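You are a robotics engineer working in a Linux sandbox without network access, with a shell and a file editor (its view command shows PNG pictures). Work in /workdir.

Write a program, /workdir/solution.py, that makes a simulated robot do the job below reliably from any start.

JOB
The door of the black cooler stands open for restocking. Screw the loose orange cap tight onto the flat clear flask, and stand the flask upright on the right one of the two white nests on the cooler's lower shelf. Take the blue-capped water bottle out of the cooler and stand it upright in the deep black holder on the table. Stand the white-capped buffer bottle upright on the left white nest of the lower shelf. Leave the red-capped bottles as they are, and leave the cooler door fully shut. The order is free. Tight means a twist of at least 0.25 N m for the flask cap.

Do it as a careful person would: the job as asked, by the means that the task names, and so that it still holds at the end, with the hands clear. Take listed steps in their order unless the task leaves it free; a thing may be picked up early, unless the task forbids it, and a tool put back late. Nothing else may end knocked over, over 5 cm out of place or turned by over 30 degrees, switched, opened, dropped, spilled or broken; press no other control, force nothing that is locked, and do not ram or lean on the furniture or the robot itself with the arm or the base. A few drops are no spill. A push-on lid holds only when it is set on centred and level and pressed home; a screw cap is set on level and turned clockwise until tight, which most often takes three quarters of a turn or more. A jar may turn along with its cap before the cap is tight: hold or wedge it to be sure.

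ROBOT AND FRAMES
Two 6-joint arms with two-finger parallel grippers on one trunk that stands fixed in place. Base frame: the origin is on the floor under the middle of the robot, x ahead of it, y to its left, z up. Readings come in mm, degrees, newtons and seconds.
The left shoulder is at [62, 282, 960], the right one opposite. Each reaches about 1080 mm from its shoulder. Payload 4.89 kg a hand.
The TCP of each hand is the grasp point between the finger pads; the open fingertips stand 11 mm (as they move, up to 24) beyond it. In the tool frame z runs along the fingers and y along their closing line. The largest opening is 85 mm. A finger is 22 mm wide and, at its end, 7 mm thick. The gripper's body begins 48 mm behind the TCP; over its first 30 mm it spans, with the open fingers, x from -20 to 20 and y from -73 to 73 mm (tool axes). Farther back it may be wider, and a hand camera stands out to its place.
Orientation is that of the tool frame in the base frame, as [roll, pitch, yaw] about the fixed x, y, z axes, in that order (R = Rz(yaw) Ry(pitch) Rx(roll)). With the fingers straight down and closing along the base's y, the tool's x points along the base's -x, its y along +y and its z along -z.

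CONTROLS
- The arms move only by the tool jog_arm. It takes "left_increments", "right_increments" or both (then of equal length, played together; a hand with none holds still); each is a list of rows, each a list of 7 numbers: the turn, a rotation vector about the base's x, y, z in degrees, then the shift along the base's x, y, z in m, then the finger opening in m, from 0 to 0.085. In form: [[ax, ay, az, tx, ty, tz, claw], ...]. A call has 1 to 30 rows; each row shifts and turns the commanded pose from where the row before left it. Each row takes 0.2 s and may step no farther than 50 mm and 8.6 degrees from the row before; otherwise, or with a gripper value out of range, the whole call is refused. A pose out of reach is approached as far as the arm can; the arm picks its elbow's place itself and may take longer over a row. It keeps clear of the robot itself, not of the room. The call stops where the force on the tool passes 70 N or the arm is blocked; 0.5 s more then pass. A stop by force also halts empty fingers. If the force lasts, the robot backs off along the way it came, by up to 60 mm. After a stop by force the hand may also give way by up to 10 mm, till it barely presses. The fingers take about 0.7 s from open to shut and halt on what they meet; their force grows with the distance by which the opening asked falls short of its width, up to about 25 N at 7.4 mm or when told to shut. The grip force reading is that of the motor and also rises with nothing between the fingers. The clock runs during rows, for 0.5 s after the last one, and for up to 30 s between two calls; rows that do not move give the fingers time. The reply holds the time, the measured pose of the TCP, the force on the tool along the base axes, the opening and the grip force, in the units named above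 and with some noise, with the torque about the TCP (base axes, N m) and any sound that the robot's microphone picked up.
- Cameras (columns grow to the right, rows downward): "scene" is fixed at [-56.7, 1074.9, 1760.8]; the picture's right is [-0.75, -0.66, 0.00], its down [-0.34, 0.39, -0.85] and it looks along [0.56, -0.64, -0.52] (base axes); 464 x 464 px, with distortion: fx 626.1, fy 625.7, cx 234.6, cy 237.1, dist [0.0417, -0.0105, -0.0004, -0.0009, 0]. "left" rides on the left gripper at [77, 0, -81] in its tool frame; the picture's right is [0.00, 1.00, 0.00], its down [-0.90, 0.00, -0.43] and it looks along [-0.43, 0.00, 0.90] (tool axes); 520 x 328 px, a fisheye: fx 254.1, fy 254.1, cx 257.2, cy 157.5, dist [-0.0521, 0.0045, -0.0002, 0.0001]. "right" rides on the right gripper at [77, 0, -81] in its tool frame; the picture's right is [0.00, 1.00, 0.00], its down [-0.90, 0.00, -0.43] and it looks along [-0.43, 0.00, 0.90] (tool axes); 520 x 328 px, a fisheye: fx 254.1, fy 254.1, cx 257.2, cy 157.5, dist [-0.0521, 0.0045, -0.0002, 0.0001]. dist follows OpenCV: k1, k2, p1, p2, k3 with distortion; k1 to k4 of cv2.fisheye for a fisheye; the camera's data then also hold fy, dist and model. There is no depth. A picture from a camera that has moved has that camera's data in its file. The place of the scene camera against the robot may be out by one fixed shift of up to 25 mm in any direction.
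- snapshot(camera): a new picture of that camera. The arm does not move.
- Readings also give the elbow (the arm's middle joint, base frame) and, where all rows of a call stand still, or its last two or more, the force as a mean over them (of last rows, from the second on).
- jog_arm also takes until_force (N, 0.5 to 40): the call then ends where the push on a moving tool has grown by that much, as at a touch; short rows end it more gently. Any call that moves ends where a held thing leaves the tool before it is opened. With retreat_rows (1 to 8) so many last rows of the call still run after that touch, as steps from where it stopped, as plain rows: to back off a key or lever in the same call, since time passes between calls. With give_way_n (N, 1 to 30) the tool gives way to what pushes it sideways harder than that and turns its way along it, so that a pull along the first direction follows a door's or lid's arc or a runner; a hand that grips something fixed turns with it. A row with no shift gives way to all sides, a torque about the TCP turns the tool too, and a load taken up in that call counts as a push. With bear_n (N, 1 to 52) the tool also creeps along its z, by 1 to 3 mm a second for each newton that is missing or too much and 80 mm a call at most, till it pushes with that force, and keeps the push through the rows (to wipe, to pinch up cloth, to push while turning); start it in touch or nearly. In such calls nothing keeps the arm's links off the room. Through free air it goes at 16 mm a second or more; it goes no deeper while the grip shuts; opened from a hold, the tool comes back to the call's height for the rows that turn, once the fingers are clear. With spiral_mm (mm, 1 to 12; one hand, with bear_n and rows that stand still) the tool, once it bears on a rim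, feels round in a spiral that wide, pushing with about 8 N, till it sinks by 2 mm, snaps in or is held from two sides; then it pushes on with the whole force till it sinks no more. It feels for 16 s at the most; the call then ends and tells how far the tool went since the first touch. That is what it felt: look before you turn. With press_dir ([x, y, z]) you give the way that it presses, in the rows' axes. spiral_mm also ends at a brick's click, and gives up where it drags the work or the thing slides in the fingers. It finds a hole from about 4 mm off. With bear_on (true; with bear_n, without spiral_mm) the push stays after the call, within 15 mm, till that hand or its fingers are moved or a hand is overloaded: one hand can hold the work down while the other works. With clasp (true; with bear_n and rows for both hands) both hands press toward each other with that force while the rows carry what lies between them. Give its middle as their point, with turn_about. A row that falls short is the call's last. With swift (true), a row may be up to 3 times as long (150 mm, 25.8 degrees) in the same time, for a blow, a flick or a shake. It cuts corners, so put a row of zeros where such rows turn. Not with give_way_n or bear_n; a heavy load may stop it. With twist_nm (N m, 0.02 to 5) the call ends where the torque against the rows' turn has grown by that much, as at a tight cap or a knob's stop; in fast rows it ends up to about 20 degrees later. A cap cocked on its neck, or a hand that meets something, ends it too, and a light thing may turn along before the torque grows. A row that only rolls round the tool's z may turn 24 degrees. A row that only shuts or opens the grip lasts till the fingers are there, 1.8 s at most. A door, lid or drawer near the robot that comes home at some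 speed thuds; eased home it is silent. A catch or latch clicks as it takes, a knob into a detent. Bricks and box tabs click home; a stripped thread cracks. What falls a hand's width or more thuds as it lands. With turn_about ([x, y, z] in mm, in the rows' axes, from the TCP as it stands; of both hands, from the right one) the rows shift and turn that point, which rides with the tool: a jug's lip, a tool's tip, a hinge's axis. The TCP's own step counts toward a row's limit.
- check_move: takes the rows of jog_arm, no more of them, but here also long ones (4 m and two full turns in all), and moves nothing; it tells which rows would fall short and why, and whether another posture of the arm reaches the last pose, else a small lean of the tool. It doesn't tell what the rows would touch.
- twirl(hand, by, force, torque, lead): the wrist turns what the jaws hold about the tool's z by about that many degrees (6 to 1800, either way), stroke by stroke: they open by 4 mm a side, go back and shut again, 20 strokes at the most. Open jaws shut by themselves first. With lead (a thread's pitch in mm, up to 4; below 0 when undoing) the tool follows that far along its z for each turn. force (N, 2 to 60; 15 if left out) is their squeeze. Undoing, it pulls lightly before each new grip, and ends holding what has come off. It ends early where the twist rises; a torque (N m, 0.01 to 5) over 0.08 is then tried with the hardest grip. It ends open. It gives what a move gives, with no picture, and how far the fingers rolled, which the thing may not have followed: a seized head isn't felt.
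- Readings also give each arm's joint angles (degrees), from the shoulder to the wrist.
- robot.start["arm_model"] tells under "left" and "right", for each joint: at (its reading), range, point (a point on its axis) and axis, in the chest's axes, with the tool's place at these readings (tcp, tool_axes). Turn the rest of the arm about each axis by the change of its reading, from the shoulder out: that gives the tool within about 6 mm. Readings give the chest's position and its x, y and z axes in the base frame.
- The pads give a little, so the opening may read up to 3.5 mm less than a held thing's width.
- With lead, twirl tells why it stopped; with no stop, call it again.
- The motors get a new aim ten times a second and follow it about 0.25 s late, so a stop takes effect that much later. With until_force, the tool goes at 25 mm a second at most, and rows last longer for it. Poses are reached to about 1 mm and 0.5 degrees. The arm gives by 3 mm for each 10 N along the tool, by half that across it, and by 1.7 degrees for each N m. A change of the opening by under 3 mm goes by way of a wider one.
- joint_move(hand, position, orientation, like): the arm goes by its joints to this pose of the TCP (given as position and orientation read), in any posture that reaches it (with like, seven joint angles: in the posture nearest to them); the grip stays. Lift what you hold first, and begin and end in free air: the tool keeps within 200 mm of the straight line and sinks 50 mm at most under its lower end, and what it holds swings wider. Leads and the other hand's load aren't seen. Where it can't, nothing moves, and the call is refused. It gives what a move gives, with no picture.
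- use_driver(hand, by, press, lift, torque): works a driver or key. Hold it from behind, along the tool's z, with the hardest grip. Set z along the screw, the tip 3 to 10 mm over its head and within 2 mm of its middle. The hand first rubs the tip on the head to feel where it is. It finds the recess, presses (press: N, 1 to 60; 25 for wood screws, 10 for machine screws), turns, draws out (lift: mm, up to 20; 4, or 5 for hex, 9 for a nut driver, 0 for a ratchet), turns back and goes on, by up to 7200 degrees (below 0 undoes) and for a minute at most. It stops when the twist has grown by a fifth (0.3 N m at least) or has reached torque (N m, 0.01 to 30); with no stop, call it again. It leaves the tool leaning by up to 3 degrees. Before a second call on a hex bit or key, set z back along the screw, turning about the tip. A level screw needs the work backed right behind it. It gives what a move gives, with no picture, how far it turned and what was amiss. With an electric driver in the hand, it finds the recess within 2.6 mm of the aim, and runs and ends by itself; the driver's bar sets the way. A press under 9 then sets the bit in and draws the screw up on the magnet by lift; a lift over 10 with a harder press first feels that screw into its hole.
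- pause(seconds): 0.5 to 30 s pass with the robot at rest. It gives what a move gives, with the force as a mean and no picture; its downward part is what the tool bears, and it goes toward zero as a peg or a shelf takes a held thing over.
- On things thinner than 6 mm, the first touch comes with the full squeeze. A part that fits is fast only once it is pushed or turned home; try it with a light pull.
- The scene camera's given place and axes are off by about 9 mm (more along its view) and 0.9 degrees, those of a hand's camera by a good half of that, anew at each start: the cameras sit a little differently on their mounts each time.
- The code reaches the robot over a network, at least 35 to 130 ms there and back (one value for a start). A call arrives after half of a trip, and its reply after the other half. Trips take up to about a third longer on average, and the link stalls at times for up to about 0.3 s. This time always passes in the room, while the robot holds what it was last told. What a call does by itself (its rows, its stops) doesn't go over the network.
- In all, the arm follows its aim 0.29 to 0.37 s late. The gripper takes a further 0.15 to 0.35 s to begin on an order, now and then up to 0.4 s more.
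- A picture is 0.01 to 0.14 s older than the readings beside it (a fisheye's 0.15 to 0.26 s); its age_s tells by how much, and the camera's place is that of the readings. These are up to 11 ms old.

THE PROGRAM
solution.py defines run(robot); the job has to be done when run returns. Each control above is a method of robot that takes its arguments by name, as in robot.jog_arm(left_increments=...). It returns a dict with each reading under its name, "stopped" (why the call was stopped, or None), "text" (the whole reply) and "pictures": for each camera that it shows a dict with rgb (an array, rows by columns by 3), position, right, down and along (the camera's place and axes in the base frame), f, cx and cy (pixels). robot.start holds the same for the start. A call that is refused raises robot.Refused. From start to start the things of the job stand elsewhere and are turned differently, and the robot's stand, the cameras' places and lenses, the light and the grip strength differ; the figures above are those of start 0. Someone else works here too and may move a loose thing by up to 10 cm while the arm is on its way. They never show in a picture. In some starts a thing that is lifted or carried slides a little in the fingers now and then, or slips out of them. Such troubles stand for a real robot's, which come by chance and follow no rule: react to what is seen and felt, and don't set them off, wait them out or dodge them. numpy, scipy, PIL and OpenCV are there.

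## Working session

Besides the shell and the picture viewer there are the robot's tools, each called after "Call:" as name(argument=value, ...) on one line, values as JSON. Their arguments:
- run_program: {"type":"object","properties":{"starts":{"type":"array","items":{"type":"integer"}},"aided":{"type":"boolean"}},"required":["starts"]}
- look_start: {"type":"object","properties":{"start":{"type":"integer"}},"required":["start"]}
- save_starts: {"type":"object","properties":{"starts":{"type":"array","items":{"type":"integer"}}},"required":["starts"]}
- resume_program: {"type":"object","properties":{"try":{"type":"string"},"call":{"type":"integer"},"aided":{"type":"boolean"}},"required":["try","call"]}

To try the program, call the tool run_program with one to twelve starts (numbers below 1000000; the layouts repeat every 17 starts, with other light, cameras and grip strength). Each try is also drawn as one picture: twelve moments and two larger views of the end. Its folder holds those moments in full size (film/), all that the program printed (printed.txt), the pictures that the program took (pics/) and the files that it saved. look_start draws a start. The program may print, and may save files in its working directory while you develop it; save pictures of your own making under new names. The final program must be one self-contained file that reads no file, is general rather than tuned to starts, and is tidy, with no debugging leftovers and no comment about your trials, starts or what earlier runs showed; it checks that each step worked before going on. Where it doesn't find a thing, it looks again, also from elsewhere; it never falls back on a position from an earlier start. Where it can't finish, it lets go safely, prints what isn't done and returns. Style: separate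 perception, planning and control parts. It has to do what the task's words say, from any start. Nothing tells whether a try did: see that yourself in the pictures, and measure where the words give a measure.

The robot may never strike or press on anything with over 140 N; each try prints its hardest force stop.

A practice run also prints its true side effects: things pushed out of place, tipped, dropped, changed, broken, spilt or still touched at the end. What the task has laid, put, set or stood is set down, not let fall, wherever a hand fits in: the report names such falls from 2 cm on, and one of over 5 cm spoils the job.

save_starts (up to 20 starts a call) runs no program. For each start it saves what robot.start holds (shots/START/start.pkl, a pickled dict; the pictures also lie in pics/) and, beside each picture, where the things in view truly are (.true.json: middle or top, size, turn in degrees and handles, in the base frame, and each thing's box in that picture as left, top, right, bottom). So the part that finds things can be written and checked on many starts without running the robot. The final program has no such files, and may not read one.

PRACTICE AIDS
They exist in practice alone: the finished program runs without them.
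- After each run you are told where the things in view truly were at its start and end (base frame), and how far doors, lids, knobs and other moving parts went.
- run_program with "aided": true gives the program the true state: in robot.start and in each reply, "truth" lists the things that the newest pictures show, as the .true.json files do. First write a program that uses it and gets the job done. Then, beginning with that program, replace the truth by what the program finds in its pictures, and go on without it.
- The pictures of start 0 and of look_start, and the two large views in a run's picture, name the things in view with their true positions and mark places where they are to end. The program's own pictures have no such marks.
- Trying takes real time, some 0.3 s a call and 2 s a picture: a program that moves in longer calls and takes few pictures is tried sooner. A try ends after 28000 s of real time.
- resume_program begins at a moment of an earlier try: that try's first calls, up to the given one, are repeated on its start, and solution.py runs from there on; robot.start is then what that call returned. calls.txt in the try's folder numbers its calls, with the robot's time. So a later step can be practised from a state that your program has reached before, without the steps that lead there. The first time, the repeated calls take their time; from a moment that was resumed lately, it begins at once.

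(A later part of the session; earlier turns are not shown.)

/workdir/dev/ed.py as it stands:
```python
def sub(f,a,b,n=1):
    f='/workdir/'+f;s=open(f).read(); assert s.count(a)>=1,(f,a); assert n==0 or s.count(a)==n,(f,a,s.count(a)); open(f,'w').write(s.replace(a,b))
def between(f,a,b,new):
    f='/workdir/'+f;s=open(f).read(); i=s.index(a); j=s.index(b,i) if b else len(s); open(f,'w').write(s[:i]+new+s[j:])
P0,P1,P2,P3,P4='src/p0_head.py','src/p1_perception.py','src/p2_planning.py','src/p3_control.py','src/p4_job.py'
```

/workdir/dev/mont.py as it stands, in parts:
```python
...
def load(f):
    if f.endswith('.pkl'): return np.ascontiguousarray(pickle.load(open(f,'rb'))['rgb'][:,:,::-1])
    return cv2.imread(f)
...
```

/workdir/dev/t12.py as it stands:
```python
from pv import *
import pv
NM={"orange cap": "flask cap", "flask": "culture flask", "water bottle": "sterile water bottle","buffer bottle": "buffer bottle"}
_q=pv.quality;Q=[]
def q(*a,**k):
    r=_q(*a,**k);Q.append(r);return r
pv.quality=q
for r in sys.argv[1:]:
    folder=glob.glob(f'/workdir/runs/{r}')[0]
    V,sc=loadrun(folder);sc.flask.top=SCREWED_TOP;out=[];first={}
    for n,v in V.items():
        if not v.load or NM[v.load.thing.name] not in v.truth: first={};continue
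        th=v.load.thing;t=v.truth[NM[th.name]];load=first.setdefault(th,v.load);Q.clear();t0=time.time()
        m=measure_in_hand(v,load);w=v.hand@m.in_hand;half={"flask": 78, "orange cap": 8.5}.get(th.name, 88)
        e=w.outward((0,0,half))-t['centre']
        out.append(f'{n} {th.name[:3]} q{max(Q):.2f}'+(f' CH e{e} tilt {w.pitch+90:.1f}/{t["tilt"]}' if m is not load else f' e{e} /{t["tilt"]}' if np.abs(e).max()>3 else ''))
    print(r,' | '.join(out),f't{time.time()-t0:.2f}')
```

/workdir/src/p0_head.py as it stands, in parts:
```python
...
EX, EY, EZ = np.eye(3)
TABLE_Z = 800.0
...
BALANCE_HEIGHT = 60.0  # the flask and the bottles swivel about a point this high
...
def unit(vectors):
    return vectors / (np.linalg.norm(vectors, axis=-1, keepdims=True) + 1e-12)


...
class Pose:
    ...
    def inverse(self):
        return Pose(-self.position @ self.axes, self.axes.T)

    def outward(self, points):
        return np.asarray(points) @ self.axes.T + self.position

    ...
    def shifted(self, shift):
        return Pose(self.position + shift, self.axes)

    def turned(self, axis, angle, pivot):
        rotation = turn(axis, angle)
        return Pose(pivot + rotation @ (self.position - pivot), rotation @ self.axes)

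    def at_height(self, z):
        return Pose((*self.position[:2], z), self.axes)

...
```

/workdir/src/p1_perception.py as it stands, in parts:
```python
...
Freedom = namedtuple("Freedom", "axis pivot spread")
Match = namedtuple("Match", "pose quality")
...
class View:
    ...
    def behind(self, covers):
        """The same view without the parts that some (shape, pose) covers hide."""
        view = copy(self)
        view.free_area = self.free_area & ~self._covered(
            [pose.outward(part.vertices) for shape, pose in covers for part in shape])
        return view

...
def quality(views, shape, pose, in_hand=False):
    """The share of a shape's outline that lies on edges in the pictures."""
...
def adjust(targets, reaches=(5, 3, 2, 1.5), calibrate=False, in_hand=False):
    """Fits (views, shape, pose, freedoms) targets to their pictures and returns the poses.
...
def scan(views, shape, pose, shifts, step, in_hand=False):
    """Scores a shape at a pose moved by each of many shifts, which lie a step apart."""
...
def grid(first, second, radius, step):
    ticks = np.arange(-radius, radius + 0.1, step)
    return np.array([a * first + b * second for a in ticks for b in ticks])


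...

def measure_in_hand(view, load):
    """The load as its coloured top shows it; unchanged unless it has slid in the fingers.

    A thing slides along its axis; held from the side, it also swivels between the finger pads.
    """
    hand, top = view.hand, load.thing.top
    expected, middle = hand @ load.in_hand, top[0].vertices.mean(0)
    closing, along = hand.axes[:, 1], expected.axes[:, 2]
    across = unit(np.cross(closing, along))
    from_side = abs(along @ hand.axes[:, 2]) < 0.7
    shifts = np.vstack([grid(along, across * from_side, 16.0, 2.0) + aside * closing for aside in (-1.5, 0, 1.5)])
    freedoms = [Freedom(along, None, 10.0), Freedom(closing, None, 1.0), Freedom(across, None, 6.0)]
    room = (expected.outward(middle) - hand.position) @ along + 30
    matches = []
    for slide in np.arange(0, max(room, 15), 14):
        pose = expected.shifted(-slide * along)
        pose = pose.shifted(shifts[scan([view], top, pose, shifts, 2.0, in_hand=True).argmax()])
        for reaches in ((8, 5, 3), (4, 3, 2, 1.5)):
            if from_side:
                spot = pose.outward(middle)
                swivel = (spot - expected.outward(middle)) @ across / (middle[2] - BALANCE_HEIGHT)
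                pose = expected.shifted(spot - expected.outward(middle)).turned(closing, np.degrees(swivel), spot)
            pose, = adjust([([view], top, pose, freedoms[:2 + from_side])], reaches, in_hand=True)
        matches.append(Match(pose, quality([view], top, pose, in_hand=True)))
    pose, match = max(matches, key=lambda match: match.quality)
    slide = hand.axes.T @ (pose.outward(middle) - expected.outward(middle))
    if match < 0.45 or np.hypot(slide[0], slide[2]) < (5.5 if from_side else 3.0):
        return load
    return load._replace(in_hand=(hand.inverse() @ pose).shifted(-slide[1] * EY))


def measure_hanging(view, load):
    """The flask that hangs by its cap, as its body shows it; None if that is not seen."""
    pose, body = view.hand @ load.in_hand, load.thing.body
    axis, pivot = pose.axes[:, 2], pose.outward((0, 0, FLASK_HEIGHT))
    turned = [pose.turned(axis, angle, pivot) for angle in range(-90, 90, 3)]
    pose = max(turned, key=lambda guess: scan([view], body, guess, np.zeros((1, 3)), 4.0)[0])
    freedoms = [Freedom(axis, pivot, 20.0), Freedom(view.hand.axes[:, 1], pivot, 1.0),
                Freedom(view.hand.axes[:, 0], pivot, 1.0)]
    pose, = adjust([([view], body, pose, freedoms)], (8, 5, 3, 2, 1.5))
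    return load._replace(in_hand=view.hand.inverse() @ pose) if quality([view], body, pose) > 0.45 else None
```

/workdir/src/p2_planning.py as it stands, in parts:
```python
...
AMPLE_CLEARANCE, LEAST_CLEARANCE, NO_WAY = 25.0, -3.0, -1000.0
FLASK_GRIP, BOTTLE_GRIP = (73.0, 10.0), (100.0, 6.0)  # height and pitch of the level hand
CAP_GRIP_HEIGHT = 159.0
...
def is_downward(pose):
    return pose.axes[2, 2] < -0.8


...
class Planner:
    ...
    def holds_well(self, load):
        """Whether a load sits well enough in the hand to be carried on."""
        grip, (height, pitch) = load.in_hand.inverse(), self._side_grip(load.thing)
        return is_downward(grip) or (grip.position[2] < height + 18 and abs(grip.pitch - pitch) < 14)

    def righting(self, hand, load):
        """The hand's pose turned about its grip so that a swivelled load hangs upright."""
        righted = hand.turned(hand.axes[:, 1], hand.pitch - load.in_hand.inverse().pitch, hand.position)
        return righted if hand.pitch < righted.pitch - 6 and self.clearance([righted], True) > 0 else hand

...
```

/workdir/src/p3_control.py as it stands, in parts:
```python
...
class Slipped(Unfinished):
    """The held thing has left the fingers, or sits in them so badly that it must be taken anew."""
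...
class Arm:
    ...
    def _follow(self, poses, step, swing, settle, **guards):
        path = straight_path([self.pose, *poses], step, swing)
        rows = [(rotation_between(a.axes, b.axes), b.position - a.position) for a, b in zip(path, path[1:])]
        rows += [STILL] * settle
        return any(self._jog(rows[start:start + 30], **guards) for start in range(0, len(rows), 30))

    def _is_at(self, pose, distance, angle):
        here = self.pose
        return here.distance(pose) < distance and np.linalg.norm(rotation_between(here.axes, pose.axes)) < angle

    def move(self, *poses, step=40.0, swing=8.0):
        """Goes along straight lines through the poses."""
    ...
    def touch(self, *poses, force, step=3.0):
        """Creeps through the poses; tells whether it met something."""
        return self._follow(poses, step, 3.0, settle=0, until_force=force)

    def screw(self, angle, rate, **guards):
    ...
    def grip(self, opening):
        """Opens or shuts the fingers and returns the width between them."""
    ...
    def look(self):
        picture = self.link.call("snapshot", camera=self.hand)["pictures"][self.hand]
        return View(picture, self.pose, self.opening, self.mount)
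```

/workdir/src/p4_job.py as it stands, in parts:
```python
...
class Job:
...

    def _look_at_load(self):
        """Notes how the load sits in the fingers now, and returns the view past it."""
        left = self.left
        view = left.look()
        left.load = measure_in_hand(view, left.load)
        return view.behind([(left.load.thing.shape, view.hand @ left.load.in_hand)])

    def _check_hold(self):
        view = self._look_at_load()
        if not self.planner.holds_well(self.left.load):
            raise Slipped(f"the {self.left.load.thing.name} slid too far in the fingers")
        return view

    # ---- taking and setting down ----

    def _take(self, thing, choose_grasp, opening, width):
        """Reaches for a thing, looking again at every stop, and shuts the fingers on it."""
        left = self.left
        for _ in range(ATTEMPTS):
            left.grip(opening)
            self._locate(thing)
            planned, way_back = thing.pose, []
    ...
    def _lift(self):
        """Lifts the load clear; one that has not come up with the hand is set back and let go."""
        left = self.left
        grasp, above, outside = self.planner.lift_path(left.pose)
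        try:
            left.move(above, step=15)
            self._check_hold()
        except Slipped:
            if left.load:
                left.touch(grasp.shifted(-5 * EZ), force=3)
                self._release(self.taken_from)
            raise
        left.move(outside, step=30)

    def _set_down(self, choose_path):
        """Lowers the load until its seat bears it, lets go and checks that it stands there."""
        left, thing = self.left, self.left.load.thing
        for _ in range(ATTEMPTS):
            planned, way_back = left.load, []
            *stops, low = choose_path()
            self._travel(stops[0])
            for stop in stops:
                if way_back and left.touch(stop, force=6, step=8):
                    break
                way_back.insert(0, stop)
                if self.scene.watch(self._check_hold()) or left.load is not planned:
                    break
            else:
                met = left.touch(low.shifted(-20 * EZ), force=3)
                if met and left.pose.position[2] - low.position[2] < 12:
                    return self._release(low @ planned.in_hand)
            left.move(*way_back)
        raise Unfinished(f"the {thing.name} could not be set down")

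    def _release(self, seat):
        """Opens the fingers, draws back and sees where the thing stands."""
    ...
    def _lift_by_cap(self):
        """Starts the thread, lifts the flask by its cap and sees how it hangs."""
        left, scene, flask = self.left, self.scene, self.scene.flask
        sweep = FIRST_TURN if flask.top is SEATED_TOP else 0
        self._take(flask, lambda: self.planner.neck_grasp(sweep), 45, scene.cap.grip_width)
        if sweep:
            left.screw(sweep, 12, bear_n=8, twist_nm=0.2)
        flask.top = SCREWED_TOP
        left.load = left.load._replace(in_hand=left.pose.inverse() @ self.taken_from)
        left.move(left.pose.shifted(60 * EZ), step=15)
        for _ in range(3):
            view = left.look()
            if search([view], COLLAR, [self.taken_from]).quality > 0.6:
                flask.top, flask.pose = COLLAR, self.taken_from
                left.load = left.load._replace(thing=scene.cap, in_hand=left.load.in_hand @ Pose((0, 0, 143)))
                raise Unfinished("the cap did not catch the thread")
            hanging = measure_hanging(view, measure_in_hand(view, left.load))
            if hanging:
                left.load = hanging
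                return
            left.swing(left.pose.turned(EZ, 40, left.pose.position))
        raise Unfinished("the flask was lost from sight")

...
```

```bash
cd /workdir/dev; python3 - <<'P'
from ed import *
sub(P2,'(73.0, 10.0), (100.0, 6.0)','(73.0, 9.0), (98.0, 5.0)')
between(P1,'def measure_in_hand','def measure_hanging','''def measure_in_hand(view, load):
    """The load as its coloured top shows it: the same unless it has slid, None if it is not seen.

    A thing slides along its axis; held from the side, it also swivels between the finger pads.
    """
    hand, top = view.hand, load.thing.top
    expected, middle = hand @ load.in_hand, top[0].vertices.mean(0)
    closing, along = hand.axes[:, 1], expected.axes[:, 2]
    across = unit(np.cross(closing, along))
    from_side = abs(along @ hand.axes[:, 2]) < 0.7
    shifts = np.vstack([grid(along, across * from_side, 12.0, 2.0) + aside * closing for aside in (-1.5, 0, 1.5)])
    freedoms = [Freedom(along, None, 10.0), Freedom(closing, None, 1.0), Freedom(across, None, 6.0)]
    room = max((expected.outward(middle) - hand.position) @ along + 30, 20)

    def with_top_moved(shift):
        swivel = np.degrees(np.arctan2(shift @ across, middle[2] - BALANCE_HEIGHT)) if from_side else 0.0
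        return expected.turned(closing, swivel, expected.outward(middle)).shifted(shift)

    def top_shift(pose):
        return pose.outward(middle) - expected.outward(middle)

    matches = []
    for slide in np.arange(0, room, 14):
        for sway in (0, -16, 16, -32, 32)[:5 if from_side else 1]:
            pose = with_top_moved(sway * across - slide * along)
            pose = pose.shifted(shifts[scan([view], top, pose, shifts, 2.0, in_hand=True).argmax()])
            for reaches in ((8, 5, 3), (4, 3, 2, 1.5)):
                pose, = adjust([([view], top, with_top_moved(top_shift(pose)), freedoms[:2 + from_side])],
                               reaches, in_hand=True)
            matches.append(Match(pose, quality([view], top, pose, in_hand=True)))
        if max(match.quality for match in matches) > 0.8:
            break
    pose, match = max(matches, key=lambda match: match.quality)
    slide = hand.axes.T @ top_shift(pose)
    if match < (0.55 if from_side else 0.45):
        return None
    if np.hypot(slide[0], slide[2]) < (5.5 if from_side else 3.0):
        return load
    return load._replace(in_hand=(hand.inverse() @ pose).shifted(-slide[1] * EY))


''')
between(P4,'    def _look_at_load(','    # ---- taking and','''    def _look_at_load(self, strict=False):
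        """Notes how the load sits in the fingers and returns the view past it.

        With strict, a load that a level hand holds badly counts as slipped.
        """
        left = self.left
        view = left.look()
        seen = measure_in_hand(view, left.load)
        left.load = seen or left.load
        if strict and left.flipped and not (seen and self.planner.holds_well(seen)):
            raise Slipped(f"the {left.load.thing.name} slid too far in the fingers")
        return view.behind([(left.load.thing.shape, view.hand @ left.load.in_hand)])

''')
sub(P4,'self._check_hold()','self._look_at_load(strict=True)',3)
sub(P2,'''        """Whether a load sits well enough in the hand to be carried on."""''','''        """Whether a load sits well enough in the level hand to be carried on."""''')
sub(P2,'''return is_downward(grip) or (grip.position[2] < height + 18 and abs(grip.pitch - pitch) < 14)''','''return grip.position[2] < height + 18 and abs(grip.pitch - pitch) < 14''')
sub(P4,'''                left.touch(grasp.shifted(-5 * EZ), force=3)
''','''                self._look_at_load()
                righted = self.planner.righting(left.pose, left.load)
                left.touch(righted, righted.at_height(grasp.position[2] - 5), force=3)
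''')
sub(P4,'''                met = left.touch(low.shifted(-20 * EZ), force=3)
                if met and left.pose.position[2] - low.position[2] < 12:
                    return self._release(low @ planned.in_hand)
''','''                for aside in np.outer((0, 4, -4), low.axes[:, 1]):
                    left.move(stops[-1].shifted(aside))
                    met = left.touch(low.shifted(aside - 20 * EZ), force=3)
                    if met and left.pose.position[2] - low.position[2] < 12:
                        return self._release(low @ planned.in_hand)
''')
sub(P4,'''        left.load = left.load._replace(in_hand=left.pose.inverse() @ self.taken_from)
''','''        on_table = (left.pose @ left.load.in_hand).at_height(TABLE_Z)
        left.load = left.load._replace(in_hand=left.pose.inverse() @ on_table)
''')
sub(P4,'measure_hanging(view, measure_in_hand(view, left.load))','measure_hanging(view, measure_in_hand(view, left.load) or left.load)')
sub(P3,'''        return self._follow(poses, step, 3.0, settle=0, until_force=force)
''','''        met = self._follow(poses, step, 3.0, settle=0, until_force=force)
        if not met and not self._is_at(poses[-1], 2.5, 2):
            met = self._follow(poses[-1:], step, 3.0, settle=2, until_force=force)
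        return met
''')
sub('dev/t12.py',"m=measure_in_hand(v,load);","m=measure_in_hand(v,load);nf=m is None;m=m or load;")
sub('dev/t12.py',"q{max(Q):.2f}'+","q{max(Q):.2f}'+' NONE'*nf+")
P
python3 t12.py 020_start13 020_start15 020_start20 021_start12 021_start13 022_start2{1,2,3,4,5,6,7,8} | sed 's/[0-9]* [a-z]* q0.[6-9][0-9] |//g; s/  */ /g' | cut -c1-520
```

```text
020_start13 111 fla q0.94 CH e[-5.6 0.9 -0.5] tilt 5.3/10 t0.28
020_start15 24 ora q0.73 CH e[0.2 0. 0. ] tilt 0.3/0 | 102 fla q0.87 CH e[-0.1 0.5 0.2] tilt 8.1/7 | 104 fla q0.89 CH e[-0.3 0.2 0.1] tilt 7.9/7 | 107 fla q0.92 CH e[-0.6 -0.2 -0. ] tilt 8.4/8 | 109 fla q0.88 CH e[-0.4 0.4 0.7] tilt 7.8/7 t0.20
020_start20 117 fla q0.79 CH e[ 2.4 -0.3 -0.2] tilt 5.3/8 | 119 fla q0.74 CH e[ 2.8 -0.6 -1.2] tilt 5.7/8 | 168 buf q0.96 t0.25
021_start12 22 ora q0.44 NONE | 111 fla q0.86 CH e[ 1.3 0.2 -0.2] tilt 6.6/5 | 114 fla q0.83 CH e[ 1. -0.7 -0.1] tilt 2.7/1 | 116 fla q0.89 CH e[ 0.6 -0.1 -0.7] tilt 2.5/1 | 174 buf q0.97 CH e[-0. 0.3 -0.3] tilt 3.0/3 | 176 buf q0.96 CH e[-0.1 1. 0.3] tilt 2.8/3 | 178 buf q0.96 CH e[-0.4 1. -0.5] tilt 2.6/3 t0.25
021_start13 42 fla q0.55 | 115 fla q0.85 CH e[ 1.1 -0.4 0. ] tilt 3.3/2 | 130 wat q0.84 CH e[1.8 0.1 0.8] tilt 2.2/1 | 135 wat q0.80 CH e[ 2.8 -0.1 0.4] tilt 3.0/1 | 138 wat q0.85 CH e[ 2.7 0.1 -0.5] tilt 1.4/3 | 140 wat q0.79 CH e[2.4 0.6 0. ] tilt 0.8/2 | 162 buf q0.95 t0.12
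022_start21 46 fla q0.45 CH e[5.3 4.7 7.4] tilt 0.5/0 | 48 fla q0.48 CH e[1.4 6.6 8.6] tilt 0.5/0 | 50 fla q0.46 CH e[-3.7 6.2 7.8] tilt 0.4/0 | 52 fla q0.50 CH e[-6.9 3. 7.7] tilt 0.4/0 | 151 fla q0.87 CH e[1. 0.1 1.3] tilt 3.9/2 | 154 fla q0.80 CH e[ 1.8 -0.5 1.3] tilt 0.5/1 | 156 fla q0.87 CH e[ 1.3 -0.1 0.6] tilt 0.2/2 | 207 buf q0.98 t0.18
022_start22 41 fla q0.52 e[-3.8 -2.9 0.4] /0 | 52 fla q0.52 e[-2.9 -4.6 0. ] /1 | 81 fla q0.52 e[ 3. 3.3 -0.8] /1 | 83 fla q0.61 e[ 3.2 4.2 -1.5] /2 | 85 fla q0.56 e[ 2.6 3.8 -1.6] /1 | 155 buf q0.97 t0.12
022_start23 41 fla q0.49 | 52 fla q0.53 | 151 buf q0.97 t0.12
022_start24 50 fla q0.52 | 141 wat q0.96 e[ 1.5 -0.4 4.7] /1 | 143 wat q0.93 e[1.6 0.2 5.2] /1 | 165 buf q0.97 t0.13
022_start25 53 fla q0.56 e[-1.5 -3.3 0. ] /1 | 55 fla q0.54 e[ 0.3 -4.3 -0.8] /1 | 66 fla q0.40 NONE e[ 1.3 -3.3 -0.6] /1 | 94 fla q0.55 e[-1.3 5.3 -1.7] /0 | 96 fla q0.60 e[-0.6 4.9 -0.9] /0 | 98 fla q0.74 e[-0.9 5.3 -1.7] /1 | 179 buf q0.98 t0.12
022_start26 42 fla q0.58 | 105 fla q0.87 CH e[-4.2 -0.3 -0.5] tilt 20.9/24 t0.19
022_start27 84 fla q0.78 CH e[-1. -0.6 1.7] tilt 0.4/0 | 105 fla q0.96 CH e[-2.5 -0.1 0.7] tilt 15.0/16 | 137 fla q0.80 CH e[ 1.4 -0.6 1.1] tilt 5.5/3 | 140 fla q0.81 CH e[ 1.3 -0.1 1.2] tilt 5.9/4 | 142 fla q0.81 CH e[ 1.7 -0.9 0.4] tilt 5.7/4 | 203 buf q0.97 t0.12
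022_start28 41 fla q0.52 e[-1.1 -3. -0.6] /1 | 54 fla q0.57 e[ 3.3 -0.7 -0. ] /1 | 82 fla q0.59 e[ 4.3 -1.9 -1.3] /1 | 84 fla q0.55 e[ 3.7 -1.8 -1.3] /1 | 86 fla q0.55 e[ 4.4 -1.6 -0.7] /1 | 156 buf q0.85 t0.11
```

```bash
cd /workdir; cat build.sh; wc -l src/*.py; cat src/p0_head.py src/p1_perception.py
```

```text
#!/bin/bash
# usage: build.sh [dev]
cd /workdir
python3 - "$1" <<'P'
import sys
parts=[open(f'src/{n}.py').read().strip('\n') for n in ('p0_head','p1_perception','p2_planning','p3_control','p4_job')]
if sys.argv[1]=='dev': parts.append(open('dev/trace.py').read().strip('\n'))
open('solution.py','w').write('\n\n\n'.join(parts)+'\n')
P
python3 -c "import ast;ast.parse(open('/workdir/solution.py').read())" && wc -l solution.py
  127 src/p0_head.py
  522 src/p1_perception.py
  423 src/p2_planning.py
  134 src/p3_control.py
  395 src/p4_job.py
 1601 total
"""Cap the flask, restock the cooler and shut its door.

Parts: geometry, perception (edge models fitted to hand-camera pictures), planning
(kinematics and clearance), control (checked moves) and the job itself.
Lengths are in mm and angles in degrees, in the robot's base frame unless noted.
"""
from collections import namedtuple
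from contextlib import suppress
from copy import copy
from functools import cached_property, partial

import cv2
import numpy as np
from scipy.spatial.transform import Rotation

# ======================================================================================
# Geometry
# ======================================================================================

EX, EY, EZ = np.eye(3)

TABLE_Z = 800.0
SHELF_Z, NEST_Z = 1001.0, 1015.0
HOLDER_FLOOR = 6.0
CAP_RADIUS, CAP_HEIGHT = 14.5, 17.0
FLASK_HEIGHT, BOTTLE_HEIGHT = 156.0, 179.0
BALANCE_HEIGHT = 60.0  # the flask and the bottles swivel about a point this high

# The bench frame rides with the furniture; it equals the base frame when the robot
# stands at its nominal place.
LEFT_NEST = np.array([800.0, 0.0, NEST_Z])
RIGHT_NEST = np.array([800.0, -135.0, NEST_Z])
DOOR_HINGE = np.array([666.0, -341.0, 0.0])
DOOR_LENGTH = 575.0


class Unfinished(Exception):
    """A step cannot be completed."""


def turn(axis, angle):
    """Rotation matrix about a unit axis."""
    x, y, z = axis
    cross = np.array([[0, -z, y], [z, 0, -x], [-y, x, 0]])
    angle = np.radians(angle)
    return np.eye(3) + np.sin(angle) * cross + (1 - np.cos(angle)) * cross @ cross


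def heading(vector):
    return np.degrees(np.arctan2(vector[1], vector[0]))


def wrap(angle, period=360.0):
    return (angle + period / 2) % period - period / 2


def unit(vectors):
    return vectors / (np.linalg.norm(vectors, axis=-1, keepdims=True) + 1e-12)


def rotation_between(start, end):
    """Rotation vector, in degrees, that takes one orientation to another."""
    return Rotation.from_matrix(end @ start.T).as_rotvec(degrees=True)


def pointing(azimuth, pitch, roll=0.0):
    """Tool axes with the fingers along an azimuth, pitched down; roll 0 has the camera on top."""
    level = np.array([[0.0, 0, 1], [0, -1, 0], [1, 0, 0]])
    return turn(EZ, azimuth) @ turn(EY, pitch) @ level @ turn(EZ, roll)


def downward(yaw):
    """Tool axes with the fingers straight down; the camera faces along the yaw."""
    return pointing(yaw, 90, 180)


class Pose:
    """A position with axes (the columns of a rotation matrix)."""

    def __init__(self, position, axes=np.eye(3)):
        self.position = np.array(position, float)
        self.axes = np.array(axes, float)

    def __matmul__(self, other):
        return Pose(self.outward(other.position), self.axes @ other.axes)

    def inverse(self):
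        return Pose(-self.position @ self.axes, self.axes.T)

    def outward(self, points):
        return np.asarray(points) @ self.axes.T + self.position

    def inward(self, points):
        return (np.asarray(points) - self.position) @ self.axes

    def shifted(self, shift):
        return Pose(self.position + shift, self.axes)

    def turned(self, axis, angle, pivot):
        rotation = turn(axis, angle)
        return Pose(pivot + rotation @ (self.position - pivot), rotation @ self.axes)

    def at_height(self, z):
        return Pose((*self.position[:2], z), self.axes)

    def distance(self, other):
        return np.linalg.norm(self.position - other.position)

    @property
    def yaw(self):
        return heading(self.axes[:, 0])

    @property
    def pitch(self):
        """How far the z axis dips below the level."""
        return -np.degrees(np.arcsin(np.clip(self.axes[2, 2], -1, 1)))


def upright(position, yaw=0.0):
    return Pose(position, turn(EZ, yaw))


def fingertip_reach(opening):
    """How far the fingertips stand beyond the TCP."""
    return 24.0 - 13.0 * (max(opening, 0.0) / 85.0) ** 3


# ======================================================================================
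# Perception
# ======================================================================================

# Picture channels. An outline is expected to be higher inside than outside in its channel.
LIGHT, SLATE, ORANGE, BLUE = range(4)
CLEAR_EDGE = np.array([2.0, 4.0, 4.0, 4.0])
EDGE_BLEED = 0.3  # pixels by which blur widens an outline

Part = namedtuple("Part", "vertices channel")
Edges = namedtuple("Edges", "points tangents channels")
Freedom = namedtuple("Freedom", "axis pivot spread")
Match = namedtuple("Match", "pose quality")
Load = namedtuple("Load", "thing in_hand width")


def round_part(channel, *rings):
    """A convex solid of revolution from (radius, height) rings."""
    angles = np.linspace(0, 2 * np.pi, 48, endpoint=False)
    return Part(np.array([(r * np.cos(a), r * np.sin(a), z) for r, z in rings for a in angles]),
                channel)


def block_part(channel, *levels, corner=1.0, middle=(0, 0, 0)):
    """A convex solid from (length, width, height) rectangles with rounded corners."""
    angles = np.radians([quarter + a for quarter in (0, 90, 180, 270) for a in (1, 30, 60, 89)])
    around = np.column_stack([np.cos(angles), np.sin(angles)])
    rings = []
    for length, width, z in levels:
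        radius = min(corner, width / 2)
        ring = np.sign(around) * (length / 2 - radius, width / 2 - radius) + radius * around
        rings.append(np.column_stack([ring, np.full(len(ring), z)]))
    return Part(np.vstack(rings) + middle, channel)


# A shape is a tuple of convex parts, origin under its middle; earlier parts hide later ones.
LOOSE_CAP = (round_part(ORANGE, (14.3, 0.3), (14.7, 15.2), (13.4, 17)),)
COLLAR = (round_part(ORANGE, (14.3, 136.8), (14.4, 138.6)),)
SEATED_TOP = (round_part(ORANGE, (13.9, 136.5), (14.5, 147), (14.4, 160.3), (13.7, 161.8)),)
SCREWED_TOP = (round_part(ORANGE, (13.9, 136.5), (14.5, 144), (14.4, 157.1), (13.7, 158.6)),)
FLASK_BODY = block_part(LIGHT, (81.2, 37.8, 0.7), (81.4, 38.8, 91.6), (25, 10.5, 131), corner=9.0)
BOTTLE_CAP_RINGS = ((20.1, 159.1), (20.2, 177), (19.2, 178.5))
BLUE_TOP = (round_part(BLUE, (19.7, 153.5), *BOTTLE_CAP_RINGS),)
WHITE_TOP = (round_part(LIGHT, *BOTTLE_CAP_RINGS),)
BOTTLE_BODY = round_part(LIGHT, (34.2, 0), (36.6, 4), (36.6, 121), (17.5, 152.6))
HOLDER = (block_part(SLATE, (139.2, 97, 1), (140.2, 95.5, 31.4)),)
NESTS = tuple(block_part(LIGHT, (140.8, 97.2, -5.2), (139.2, 98.7, -1.4), middle=nest - LEFT_NEST)
              for nest in (LEFT_NEST, RIGHT_NEST))
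DOOR_RAIL = (block_part(SLATE, (520, 42, 820), (520, 42, 872), middle=(310, -13, 0)),)


def outline(shape, eye, count=40):
    """Points along the silhouettes of a shape as seen from an eye in the shape's frame."""
    found, nearer = [], []
    for part in shape:
        along = unit(part.vertices.mean(0) - eye)
        right = unit(np.cross(along, EX if abs(along[0]) < 0.7 else EY))
        basis = np.column_stack([right, np.cross(along, right), along])

        def flatten(points, basis=basis):
            local = (points - eye) @ basis
            return (1000 * local[:, :2] / np.maximum(local[:, 2:], 1.0)).astype(np.float32)

        flat = flatten(part.vertices)
        order = cv2.convexHull(flat, returnPoints=False)[:, 0]
        ring = part.vertices[np.append(order, order[0])]
        spans = np.linalg.norm(np.diff(flat[np.append(order, order[0])], axis=0), axis=1)
        marks = np.append(0, np.cumsum(spans))
        stops = (np.arange(count) + 0.5) * marks[-1] / count
        side = np.searchsorted(marks, stops) - 1
        steps = ring[side + 1] - ring[side]
        points = ring[side] + steps * ((stops - marks[side]) / spans[side])[:, None]
        shown = np.ones(count, bool)
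        for cover, cover_flatten in nearer:
            shown &= [cv2.pointPolygonTest(cover, tuple(map(float, p)), True) < -8
                      for p in cover_flatten(points)]
        nearer.append((flat[order], flatten))
        found.append((points[shown], unit(steps[shown]), np.full(shown.sum(), part.channel)))
    return Edges(*map(np.concatenate, zip(*found)))


class Mount:
    """The correction from a hand camera's stated place to its true one."""

    def __init__(self):
        self.error = np.zeros(6)

    @property
    def pose(self):
        return Pose(self.error[:3], Rotation.from_rotvec(self.error[3:], degrees=True).as_matrix())


class View:
    """One fisheye picture with the pose of the hand that took it."""

    def __init__(self, picture, hand, opening, mount):
        self.rgb = np.asarray(picture["rgb"], np.float32)
        self.stated = Pose(picture["position"],
                           np.column_stack([picture[key] for key in ("right", "down", "along")]))
        self.focal = np.array([picture["f"], picture["fy"]])
        self.centre = np.array([picture["cx"], picture["cy"]])
        self.distortion = np.array(picture["dist"][:4])
        self.hand, self.opening, self.mount = hand, opening, mount
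        self._slopes = {}

    @property
    def camera(self):
        return self.stated @ self.mount.pose

    def _stretch(self, angle):
        square = angle * angle
        k1, k2, k3, k4 = self.distortion
        return 1 + square * (k1 + square * (k2 + square * (k3 + square * k4)))

    def project(self, points):
        local = self.camera.inward(points)
        radius = np.hypot(local[..., 0], local[..., 1]) + 1e-9
        angle = np.minimum(np.arctan2(radius, local[..., 2]), 1.6)
        scale = angle * self._stretch(angle) / radius
        return local[..., :2] * scale[..., None] * self.focal + self.centre

    @cached_property
    def channels(self):
        light = 60 * np.log(self.rgb.mean(2) + 15)
        blueness = 180 * np.log((self.rgb[..., 2] + 15) / (self.rgb[..., 0] + 15))
        slate = cv2.GaussianBlur(blueness - 0.4 * light, (0, 0), 0.8)
        red, green, blue = np.moveaxis(25 * np.sqrt(self.rgb + 5), -1, 0)
        orange = np.minimum(red - green, np.maximum(3 * (green - blue), 0) + 10)
        return np.stack([light, slate, orange, blue - red])

    def slopes(self, blur):
        """Channel gradients, as rise per blur width: [channel, row, column, direction]."""
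        if blur not in self._slopes:
            smooth = [cv2.GaussianBlur(c, (0, 0), blur) for c in self.channels]
            self._slopes[blur] = np.stack([np.stack(np.gradient(c)[::-1], -1) for c in smooth]) * max(blur, 1)
        return self._slopes[blur]

    @cached_property
    def lens_area(self):
        rows, columns = np.indices(self.rgb.shape[:2])
        inside = np.hypot(columns - self.centre[0], rows - self.centre[1]) < self.rgb.shape[1] / 2 - 8
        inside[:3], inside[-3:], inside[:, :3], inside[:, -3:] = False, False, False, False
        return inside

    @cached_property
    def free_area(self):
        """The part of the picture that the gripper does not cover."""
        tip, gap = fingertip_reach(self.opening), self.opening / 2
        blocks = [((12, gap - 1, gap + 10, tip + 1), (12, gap - 1, gap + 18, tip - 40)),
                  ((19, gap - 2, gap + 22, tip - 42), (20, 0, 62, -72))]
        solids = [self.hand.outward([(sign * x, side * y, z) for x, inner, outer, z in block
                                     for sign in (-1, 1) for y in (inner, outer)])
                  for side in (-1, 1) for block in blocks]
        return self.lens_area & ~self._covered(solids)

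    def _covered(self, solids):
        mask = np.zeros(self.rgb.shape[:2], np.uint8)
        for corners in solids:
            if self.camera.inward(corners)[:, 2].min() > 0:
                cv2.fillConvexPoly(mask, cv2.convexHull(self.project(corners).astype(np.int32)), 1)
        return cv2.dilate(mask, np.ones((5, 5), np.uint8)).astype(bool)

    def behind(self, covers):
        """The same view without the parts that some (shape, pose) covers hide."""
        view = copy(self)
        view.free_area = self.free_area & ~self._covered(
            [pose.outward(part.vertices) for shape, pose in covers for part in shape])
        return view

    def cells(self, pixels, in_hand=False):
        """Rows and columns of pixels, and which of them can be seen."""
        height, width = self.rgb.shape[:2]
        rows = np.clip(np.rint(pixels[..., 1]), 0, height - 1).astype(int)
        columns = np.clip(np.rint(pixels[..., 0]), 0, width - 1).astype(int)
        return rows, columns, (self.lens_area if in_hand else self.free_area)[rows, columns]

    def trace(self, shape, pose):
        """A shape's outline in the base frame, with its pixels, inward normals and channels."""
        edges = outline(shape, pose.inward(self.camera.position))
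        points = pose.outward(edges.points)
        pixels = self.project(points)
        run = unit(self.project(pose.outward(edges.points + 0.1 * edges.tangents)) - pixels)
        return points, pixels, np.column_stack([-run[:, 1], run[:, 0]]), edges.channels


def edge_offsets(view, shape, pose, reach, in_hand=False):
    """Where the picture's edges lie relative to a shape's outline.

    Returns the outline points, the pixels that each moves along its normal per mm, the
    offsets in pixels and the strengths of the edges (0 to 1, NaN where hidden).
    """
    points, pixels, normals, channels = view.trace(shape, pose)
    steps = np.arange(-reach - 0.5, reach + 0.51, 0.25)
    line = (pixels[:, None] + steps[:, None] * normals[:, None]).astype(np.float32)
    rise = np.zeros(line.shape[:2])
    for channel in np.unique(channels):
        rows = channels == channel
        slope = cv2.remap(view.slopes(0.7)[channel], line[rows, :, 0], line[rows, :, 1], cv2.INTER_CUBIC)
        rise[rows] = (slope * normals[rows, None]).sum(-1) / CLEAR_EDGE[channel]
    before, middle, after = rise[:, :-4], rise[:, 2:-2], rise[:, 4:]
    peaks = np.where((middle >= rise[:, 1:-3]) & (middle >= rise[:, 3:-1]) & (middle > 0), middle, 0)
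    best = (np.sqrt(peaks) * np.exp(-0.5 * (steps[2:-2] / reach) ** 2)).argmax(1)
    pick = np.arange(len(best)), best
    curve = np.minimum(before[pick] - 2 * middle[pick] + after[pick], -1e-6)
    between = np.clip(0.25 * (before[pick] - after[pick]) / curve, -0.25, 0.25)
    offsets = steps[2:-2][best] + between + EDGE_BLEED
    strengths = np.where(view.cells(pixels, in_hand)[2], np.tanh(peaks[pick]) ** 2, np.nan)
    rates = np.column_stack([((view.project(points + 0.1 * e) - pixels) * normals).sum(1) / 0.1
                             for e in np.eye(3)])
< truncated lines 354-368 >
...level surface."""
    shifts = [Freedom(EX, None, 30.0), Freedom(EY, None, 30.0)]
    return shifts + [Freedom(EZ, pose.position, 20.0)] * oblong


def _motion_rates(points, rates, freedoms):
    return np.column_stack([rates @ axis if pivot is None else
                            (rates * np.cross(np.radians(axis), points - pivot)).sum(1)
                            for axis, pivot, _ in freedoms])


def adjust(targets, reaches=(5, 3, 2, 1.5), calibrate=False, in_hand=False):
    """Fits (views, shape, pose, freedoms) targets to their pictures and returns the poses.

    With calibrate, the camera mount is fitted along with them.
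    """
    poses = [target[2] for target in targets]
    starts = np.cumsum([6] + [len(target[3]) for target in targets])
    mount = targets[0][0][0].mount
    mount_spread = [6.0] * 3 + [0.7] * 3 if calibrate else [1e-4] * 6
    stiffness = 1 / np.square(mount_spread + [f.spread for target in targets for f in target[3]])
    moved = np.zeros(starts[-1])
    moved[:6] = mount.error * calibrate
    for reach in reaches:
        blocks = []
        for (views, shape, _, freedoms), pose, start in zip(targets, poses, starts):
            for view in views:
                points, rates, offsets, strengths = edge_offsets(view, shape, pose, reach, in_hand)
                camera = view.camera
                mount_freedoms = [Freedom(axis, pivot, 0) for pivot in (None, camera.position)
                                  for axis in camera.axes.T]
                rows = np.zeros((len(points), starts[-1]))
                rows[:, :6] = -_motion_rates(points, rates, mount_freedoms)
                rows[:, start:start + len(freedoms)] = _motion_rates(points, rates, freedoms)
                blocks.append((rows, offsets, np.nan_to_num(strengths)))
        rows, offsets, strengths = map(np.concatenate, zip(*blocks))
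        step = np.zeros(starts[-1])
        for tolerance in (reach, reach / 2, reach / 3):
            weights = strengths / (1 + ((offsets - rows @ step) / tolerance) ** 2) ** 2
            step = np.linalg.solve(rows.T @ (rows * weights[:, None]) + np.diag(stiffness),
                                   rows.T @ (weights * offsets) - stiffness * moved)
        moved += step
        if calibrate:
            mount.error = moved[:6].copy()
        for index, (target, start) in enumerate(zip(targets, starts)):
            for (axis, pivot, _), amount in zip(target[3], step[start:]):
                pose = poses[index]
                poses[index] = pose.shifted(amount * axis) if pivot is None else pose.turned(axis, amount, pivot)
    return poses


def scan(views, shape, pose, shifts, step, in_hand=False):
    """Scores a shape at a pose moved by each of many shifts, which lie a step apart."""
    hits, seen, total = np.zeros(len(shifts)), np.zeros(len(shifts)), 0
    for view in views:
        points, _, normals, channels = view.trace(shape, pose)
        spacing = step * view.focal[0] / np.linalg.norm(points - view.camera.position, axis=1).min()
        slopes = view.slopes(1.5 if spacing < 4 else 2.5 if spacing < 7 else 4.0)
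        rows, columns, shown = view.cells(view.project(points + shifts[:, None]), in_hand)
        rise = (slopes[channels, rows, columns] * normals).sum(-1) / CLEAR_EDGE[channels]
        hits += (np.tanh(np.maximum(rise, 0) / 1.5) * shown).sum(1)
        seen, total = seen + shown.sum(1), total + len(points)
    return hits / np.maximum(seen, 0.6 * total)


def grid(first, second, radius, step):
    ticks = np.arange(-radius, radius + 0.1, step)
    return np.array([a * first + b * second for a in ticks for b in ticks])


def search(views, shape, guesses, radius=24.0, oblong=False, keep=4):
    """The best match of a standing thing within a radius of any of the guessed poses."""
    shifts = grid(EX, EY, radius, 4.0)
    ranked = []
    for guess in guesses:
        scores = scan(views, shape, guess, shifts, 4.0)
        ranked.append(Match(guess.shifted(shifts[scores.argmax()]), scores.max()))
    matches = []
    for pose, _ in sorted(ranked, key=lambda match: -match.quality)[:keep]:
        pose, = adjust([(views, shape, pose, standing(pose, oblong))])
        matches.append(Match(pose, quality(views, shape, pose)))
    return max(matches, key=lambda match: match.quality)


def tiles(frame, x_range, y_range, z, yaws=(0,)):
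    """Guesses that cover an area of a level surface."""
    return [frame @ upright((x, y, z), yaw) for yaw in yaws
            for x in np.arange(x_range[0] + 24, x_range[1] + 24, 48)
            for y in np.arange(y_range[0] + 24, y_range[1] + 24, 48)]


def share_in_view(view, shape, pose):
    return view.cells(view.trace(shape, pose)[1])[2].mean()


class Thing:
    """A loose thing: its coloured top, its body, its solid blocks and its last seen pose."""

    def __init__(self, name, top, body, blocks, grip_width=None, oblong=False):
        self.name, self.top, self.body, self.blocks = name, top, body, blocks
        self.grip_width, self.oblong = grip_width, oblong
        self.pose = None

    @property
    def shape(self):
        return self.top + self.body


class Scene:
    """What is known of the room; kept up to date from the left hand's pictures."""

    def __init__(self):
        bottle = [(74, 74, 140, 37), (42, 42, BOTTLE_HEIGHT, 21)]
        self.cap = Thing("orange cap", LOOSE_CAP, (), [(29, 29, CAP_HEIGHT, 14.5)], 28.3)
        self.flask = Thing("flask", COLLAR, (FLASK_BODY,),
                           [(82, 39, 105, 9), (52, 29, 125, 9), (29, 29, 160, 14.5)], 38.7, oblong=True)
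        self.water = Thing("water bottle", BLUE_TOP, (BOTTLE_BODY,), bottle, 72.5)
        self.buffer = Thing("buffer bottle", WHITE_TOP, (BOTTLE_BODY,), bottle, 72.5)
        self.holder = Thing("black holder", (), HOLDER, [(140, 98, 42, 1)], oblong=True)
        self.things = [self.cap, self.flask, self.water, self.buffer, self.holder]
        self.bench = None
        self.door_angle = None

    def in_cooler(self, position):
        x, y, _ = self.bench.inward(position)
        return x > 690 and y < 210

    def seat(self, thing):
        """Where a thing is to stand in the end."""
        if thing is self.water:
            return self.holder.pose.shifted(HOLDER_FLOOR * EZ)
        return self.bench @ Pose(RIGHT_NEST if thing is self.flask else LEFT_NEST)

    def is_seated(self, thing):
        return thing.pose is not None and thing.pose.distance(self.seat(thing)) < 13

    def find_bench(self, views):
        """Finds the furniture from the two nests of the lower shelf."""
        guesses = tiles(Pose((0, 0, 0)), (680, 920), (-120, 170), NEST_Z, (0, -5, 5))
        pose, match = search(views, NESTS, guesses, oblong=True)
        if match > 0.45:
            self.bench = pose @ Pose(-LEFT_NEST)
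        return match > 0.45

    def door(self, angle):
        """The door's frame: x runs from the hinge to the free edge, y points outward."""
        return self.bench @ upright(DOOR_HINGE, 90 + angle)

    def find_door(self, views):
        angles = np.arange(0.0, 121.0)
        scores = [scan(views, DOOR_RAIL, self.door(a), np.zeros((1, 3)), 8.0)[0] for a in angles]
        if max(scores) > 0.22:
            self.door_angle = angles[np.argmax(scores)]
        return max(scores) > 0.22

    def calibrate(self, cooler_views, table_views):
        """Finds the things on the table and fits the camera mount to all that was seen."""
        cap = search(table_views, LOOSE_CAP, self.table_tiles()).pose
        adjust([(table_views, LOOSE_CAP, cap, standing(cap))], (16, 12, 8, 5, 3, 2), calibrate=True)
        things = [thing for thing in (self.cap, self.flask, self.buffer, self.holder)
                  if self.find(thing, table_views, self.table_tiles())]
        if len(things) < 3:
            table_views[0].mount.error = np.zeros(6)
            return False
        nests = search(cooler_views, NESTS, [self.bench @ Pose(LEFT_NEST)], oblong=True).pose
        targets = [(table_views, t.shape, t.pose, standing(t.pose, t.oblong)) for t in things]
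        *poses, nests = adjust(targets + [(cooler_views, NESTS, nests, standing(nests, True))],
                               (4, 3, 2, 1.5, 1.5), calibrate=True)
        for thing, pose in zip(things, poses):
            thing.pose = pose
        self.bench = nests @ Pose(-LEFT_NEST)
        return True

    def table_tiles(self):
        return tiles(self.bench, (600, 1030), (240, 720), TABLE_Z)

    def cooler_tiles(self):
        return [guess for z in (NEST_Z, SHELF_Z) for guess in tiles(self.bench, (735, 925), (-220, 120), z)]

    def _uncovered(self, thing, view):
        """A view without the parts where other things stand before a thing."""
        if thing.pose is None:
            return view
        eye = view.camera.position[:2]
        reach = np.inf if thing is self.holder else np.linalg.norm(thing.pose.position[:2] - eye)
        return view.behind([(other.shape, other.pose) for other in self.things
                            if other not in (thing, self.holder) and other.pose is not None
                            and np.linalg.norm(other.pose.position[:2] - eye) < reach])

    def find(self, thing, views, guesses, radius=24.0):
        """Looks for a thing near the guessed poses and notes where it stands."""
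        if thing is self.holder:
            return self._find_holder([self._uncovered(thing, view) for view in views], guesses, radius)
        match = search(views, thing.shape if thing is self.buffer else thing.top, guesses, radius)
        if thing.oblong and match.quality >= 0.6:
            turned = [upright(match.pose.position, yaw) for yaw in range(0, 180, 6)]
            as_guessed = search(views, thing.shape, [match.pose], 0.0, oblong=True)
            match = search(views, thing.shape, turned, 0.0, oblong=True)
            if len(guesses) == 1 and as_guessed.quality > max(match.quality - 0.12, 0.6):
                match = as_guessed
        if match.quality >= 0.6:
            thing.pose = match.pose
        return match.quality >= 0.6

    def _find_holder(self, views, guesses, radius):
        yaw = (self.holder.pose or self.bench).yaw
        near = len(guesses) == 1
        for turns in ([0],) if near else ([0], range(-80, 91, 10)):
            turned = [upright(guess.position, yaw + angle) for guess in guesses for angle in turns]
            match = search(views, HOLDER, turned, radius, oblong=True)
            if match.quality >= (0.4 if near else 0.52):
                self.holder.pose = match.pose
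                return True
        return False

    def confirm(self, thing, view):
        """Whether a thing still stands where it was last seen; refines its pose if so."""
        return thing.pose is not None and self.find(thing, [view], [thing.pose], 8.0)

    def _faces_cooler(self, view):
        return self.in_cooler(view.hand.outward((0, 0, 260)))

    def track(self, thing, view):
        """Finds a thing at its last place or anywhere on the surface that the view faces."""
        return self.confirm(thing, view) or self.find(
            thing, [view], self.cooler_tiles() if self._faces_cooler(view) else self.table_tiles())

    def should_show(self, thing, view):
        return share_in_view(self._uncovered(thing, view), thing.shape, thing.pose) > 0.7

    def watch(self, view, besides=None):
        """Follows the bystanders that should be in a picture; tells whether one was moved."""
        moved = False
        for thing in self.things:
            last = thing.pose
            if thing is besides or last is None or self.in_cooler(last.position) != self._faces_cooler(view):
                continue
            if not self.should_show(thing, view) or thing is self.holder and self.is_seated(self.water):
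                continue
            if not self.confirm(thing, view):
                self.find(thing, [view], tiles(last, (-120, 120), (-120, 120), 0))
            if thing.pose.distance(last) > 6:
                moved = True
            else:
                thing.pose = last
        return moved


def measure_in_hand(view, load):
    """The load as its coloured top shows it: the same unless it has slid, None if it is not seen.

    A thing slides along its axis; held from the side, it also swivels between the finger pads.
    """
    hand, top = view.hand, load.thing.top
    expected, middle = hand @ load.in_hand, top[0].vertices.mean(0)
    closing, along = hand.axes[:, 1], expected.axes[:, 2]
    across = unit(np.cross(closing, along))
    from_side = abs(along @ hand.axes[:, 2]) < 0.7
    shifts = np.vstack([grid(along, across * from_side, 12.0, 2.0) + aside * closing for aside in (-1.5, 0, 1.5)])
    freedoms = [Freedom(along, None, 10.0), Freedom(closing, None, 1.0), Freedom(across, None, 6.0)]
    room = max((expected.outward(middle) - hand.position) @ along + 30, 20)

    def with_top_moved(shift):
        swivel = np.degrees(np.arctan2(shift @ across, middle[2] - BALANCE_HEIGHT)) if from_side else 0.0
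        return expected.turned(closing, swivel, expected.outward(middle)).shifted(shift)

    def top_shift(pose):
        return pose.outward(middle) - expected.outward(middle)

    matches = []
    for slide in np.arange(0, room, 14):
        for sway in (0, -16, 16, -32, 32)[:5 if from_side else 1]:
            pose = with_top_moved(sway * across - slide * along)
            pose = pose.shifted(shifts[scan([view], top, pose, shifts, 2.0, in_hand=True).argmax()])
            for reaches in ((8, 5, 3), (4, 3, 2, 1.5)):
                pose, = adjust([([view], top, with_top_moved(top_shift(pose)), freedoms[:2 + from_side])],
                               reaches, in_hand=True)
            matches.append(Match(pose, quality([view], top, pose, in_hand=True)))
        if max(match.quality for match in matches) > 0.8:
            break
    pose, match = max(matches, key=lambda match: match.quality)
    slide = hand.axes.T @ top_shift(pose)
    if match < (0.55 if from_side else 0.45):
        return None
    if np.hypot(slide[0], slide[2]) < (5.5 if from_side else 3.0):
        return load
    return load._replace(in_hand=(hand.inverse() @ pose).shifted(-slide[1] * EY))


def measure_hanging(view, load):
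    """The flask that hangs by its cap, as its body shows it; None if that is not seen."""
    pose, body = view.hand @ load.in_hand, load.thing.body
    axis, pivot = pose.axes[:, 2], pose.outward((0, 0, FLASK_HEIGHT))
    turned = [pose.turned(axis, angle, pivot) for angle in range(-90, 90, 3)]
    pose = max(turned, key=lambda guess: scan([view], body, guess, np.zeros((1, 3)), 4.0)[0])
    freedoms = [Freedom(axis, pivot, 20.0), Freedom(view.hand.axes[:, 1], pivot, 1.0),
                Freedom(view.hand.axes[:, 0], pivot, 1.0)]
    pose, = adjust([([view], body, pose, freedoms)], (8, 5, 3, 2, 1.5))
    return load._replace(in_hand=view.hand.inverse() @ pose) if quality([view], body, pose) > 0.45 else None
```

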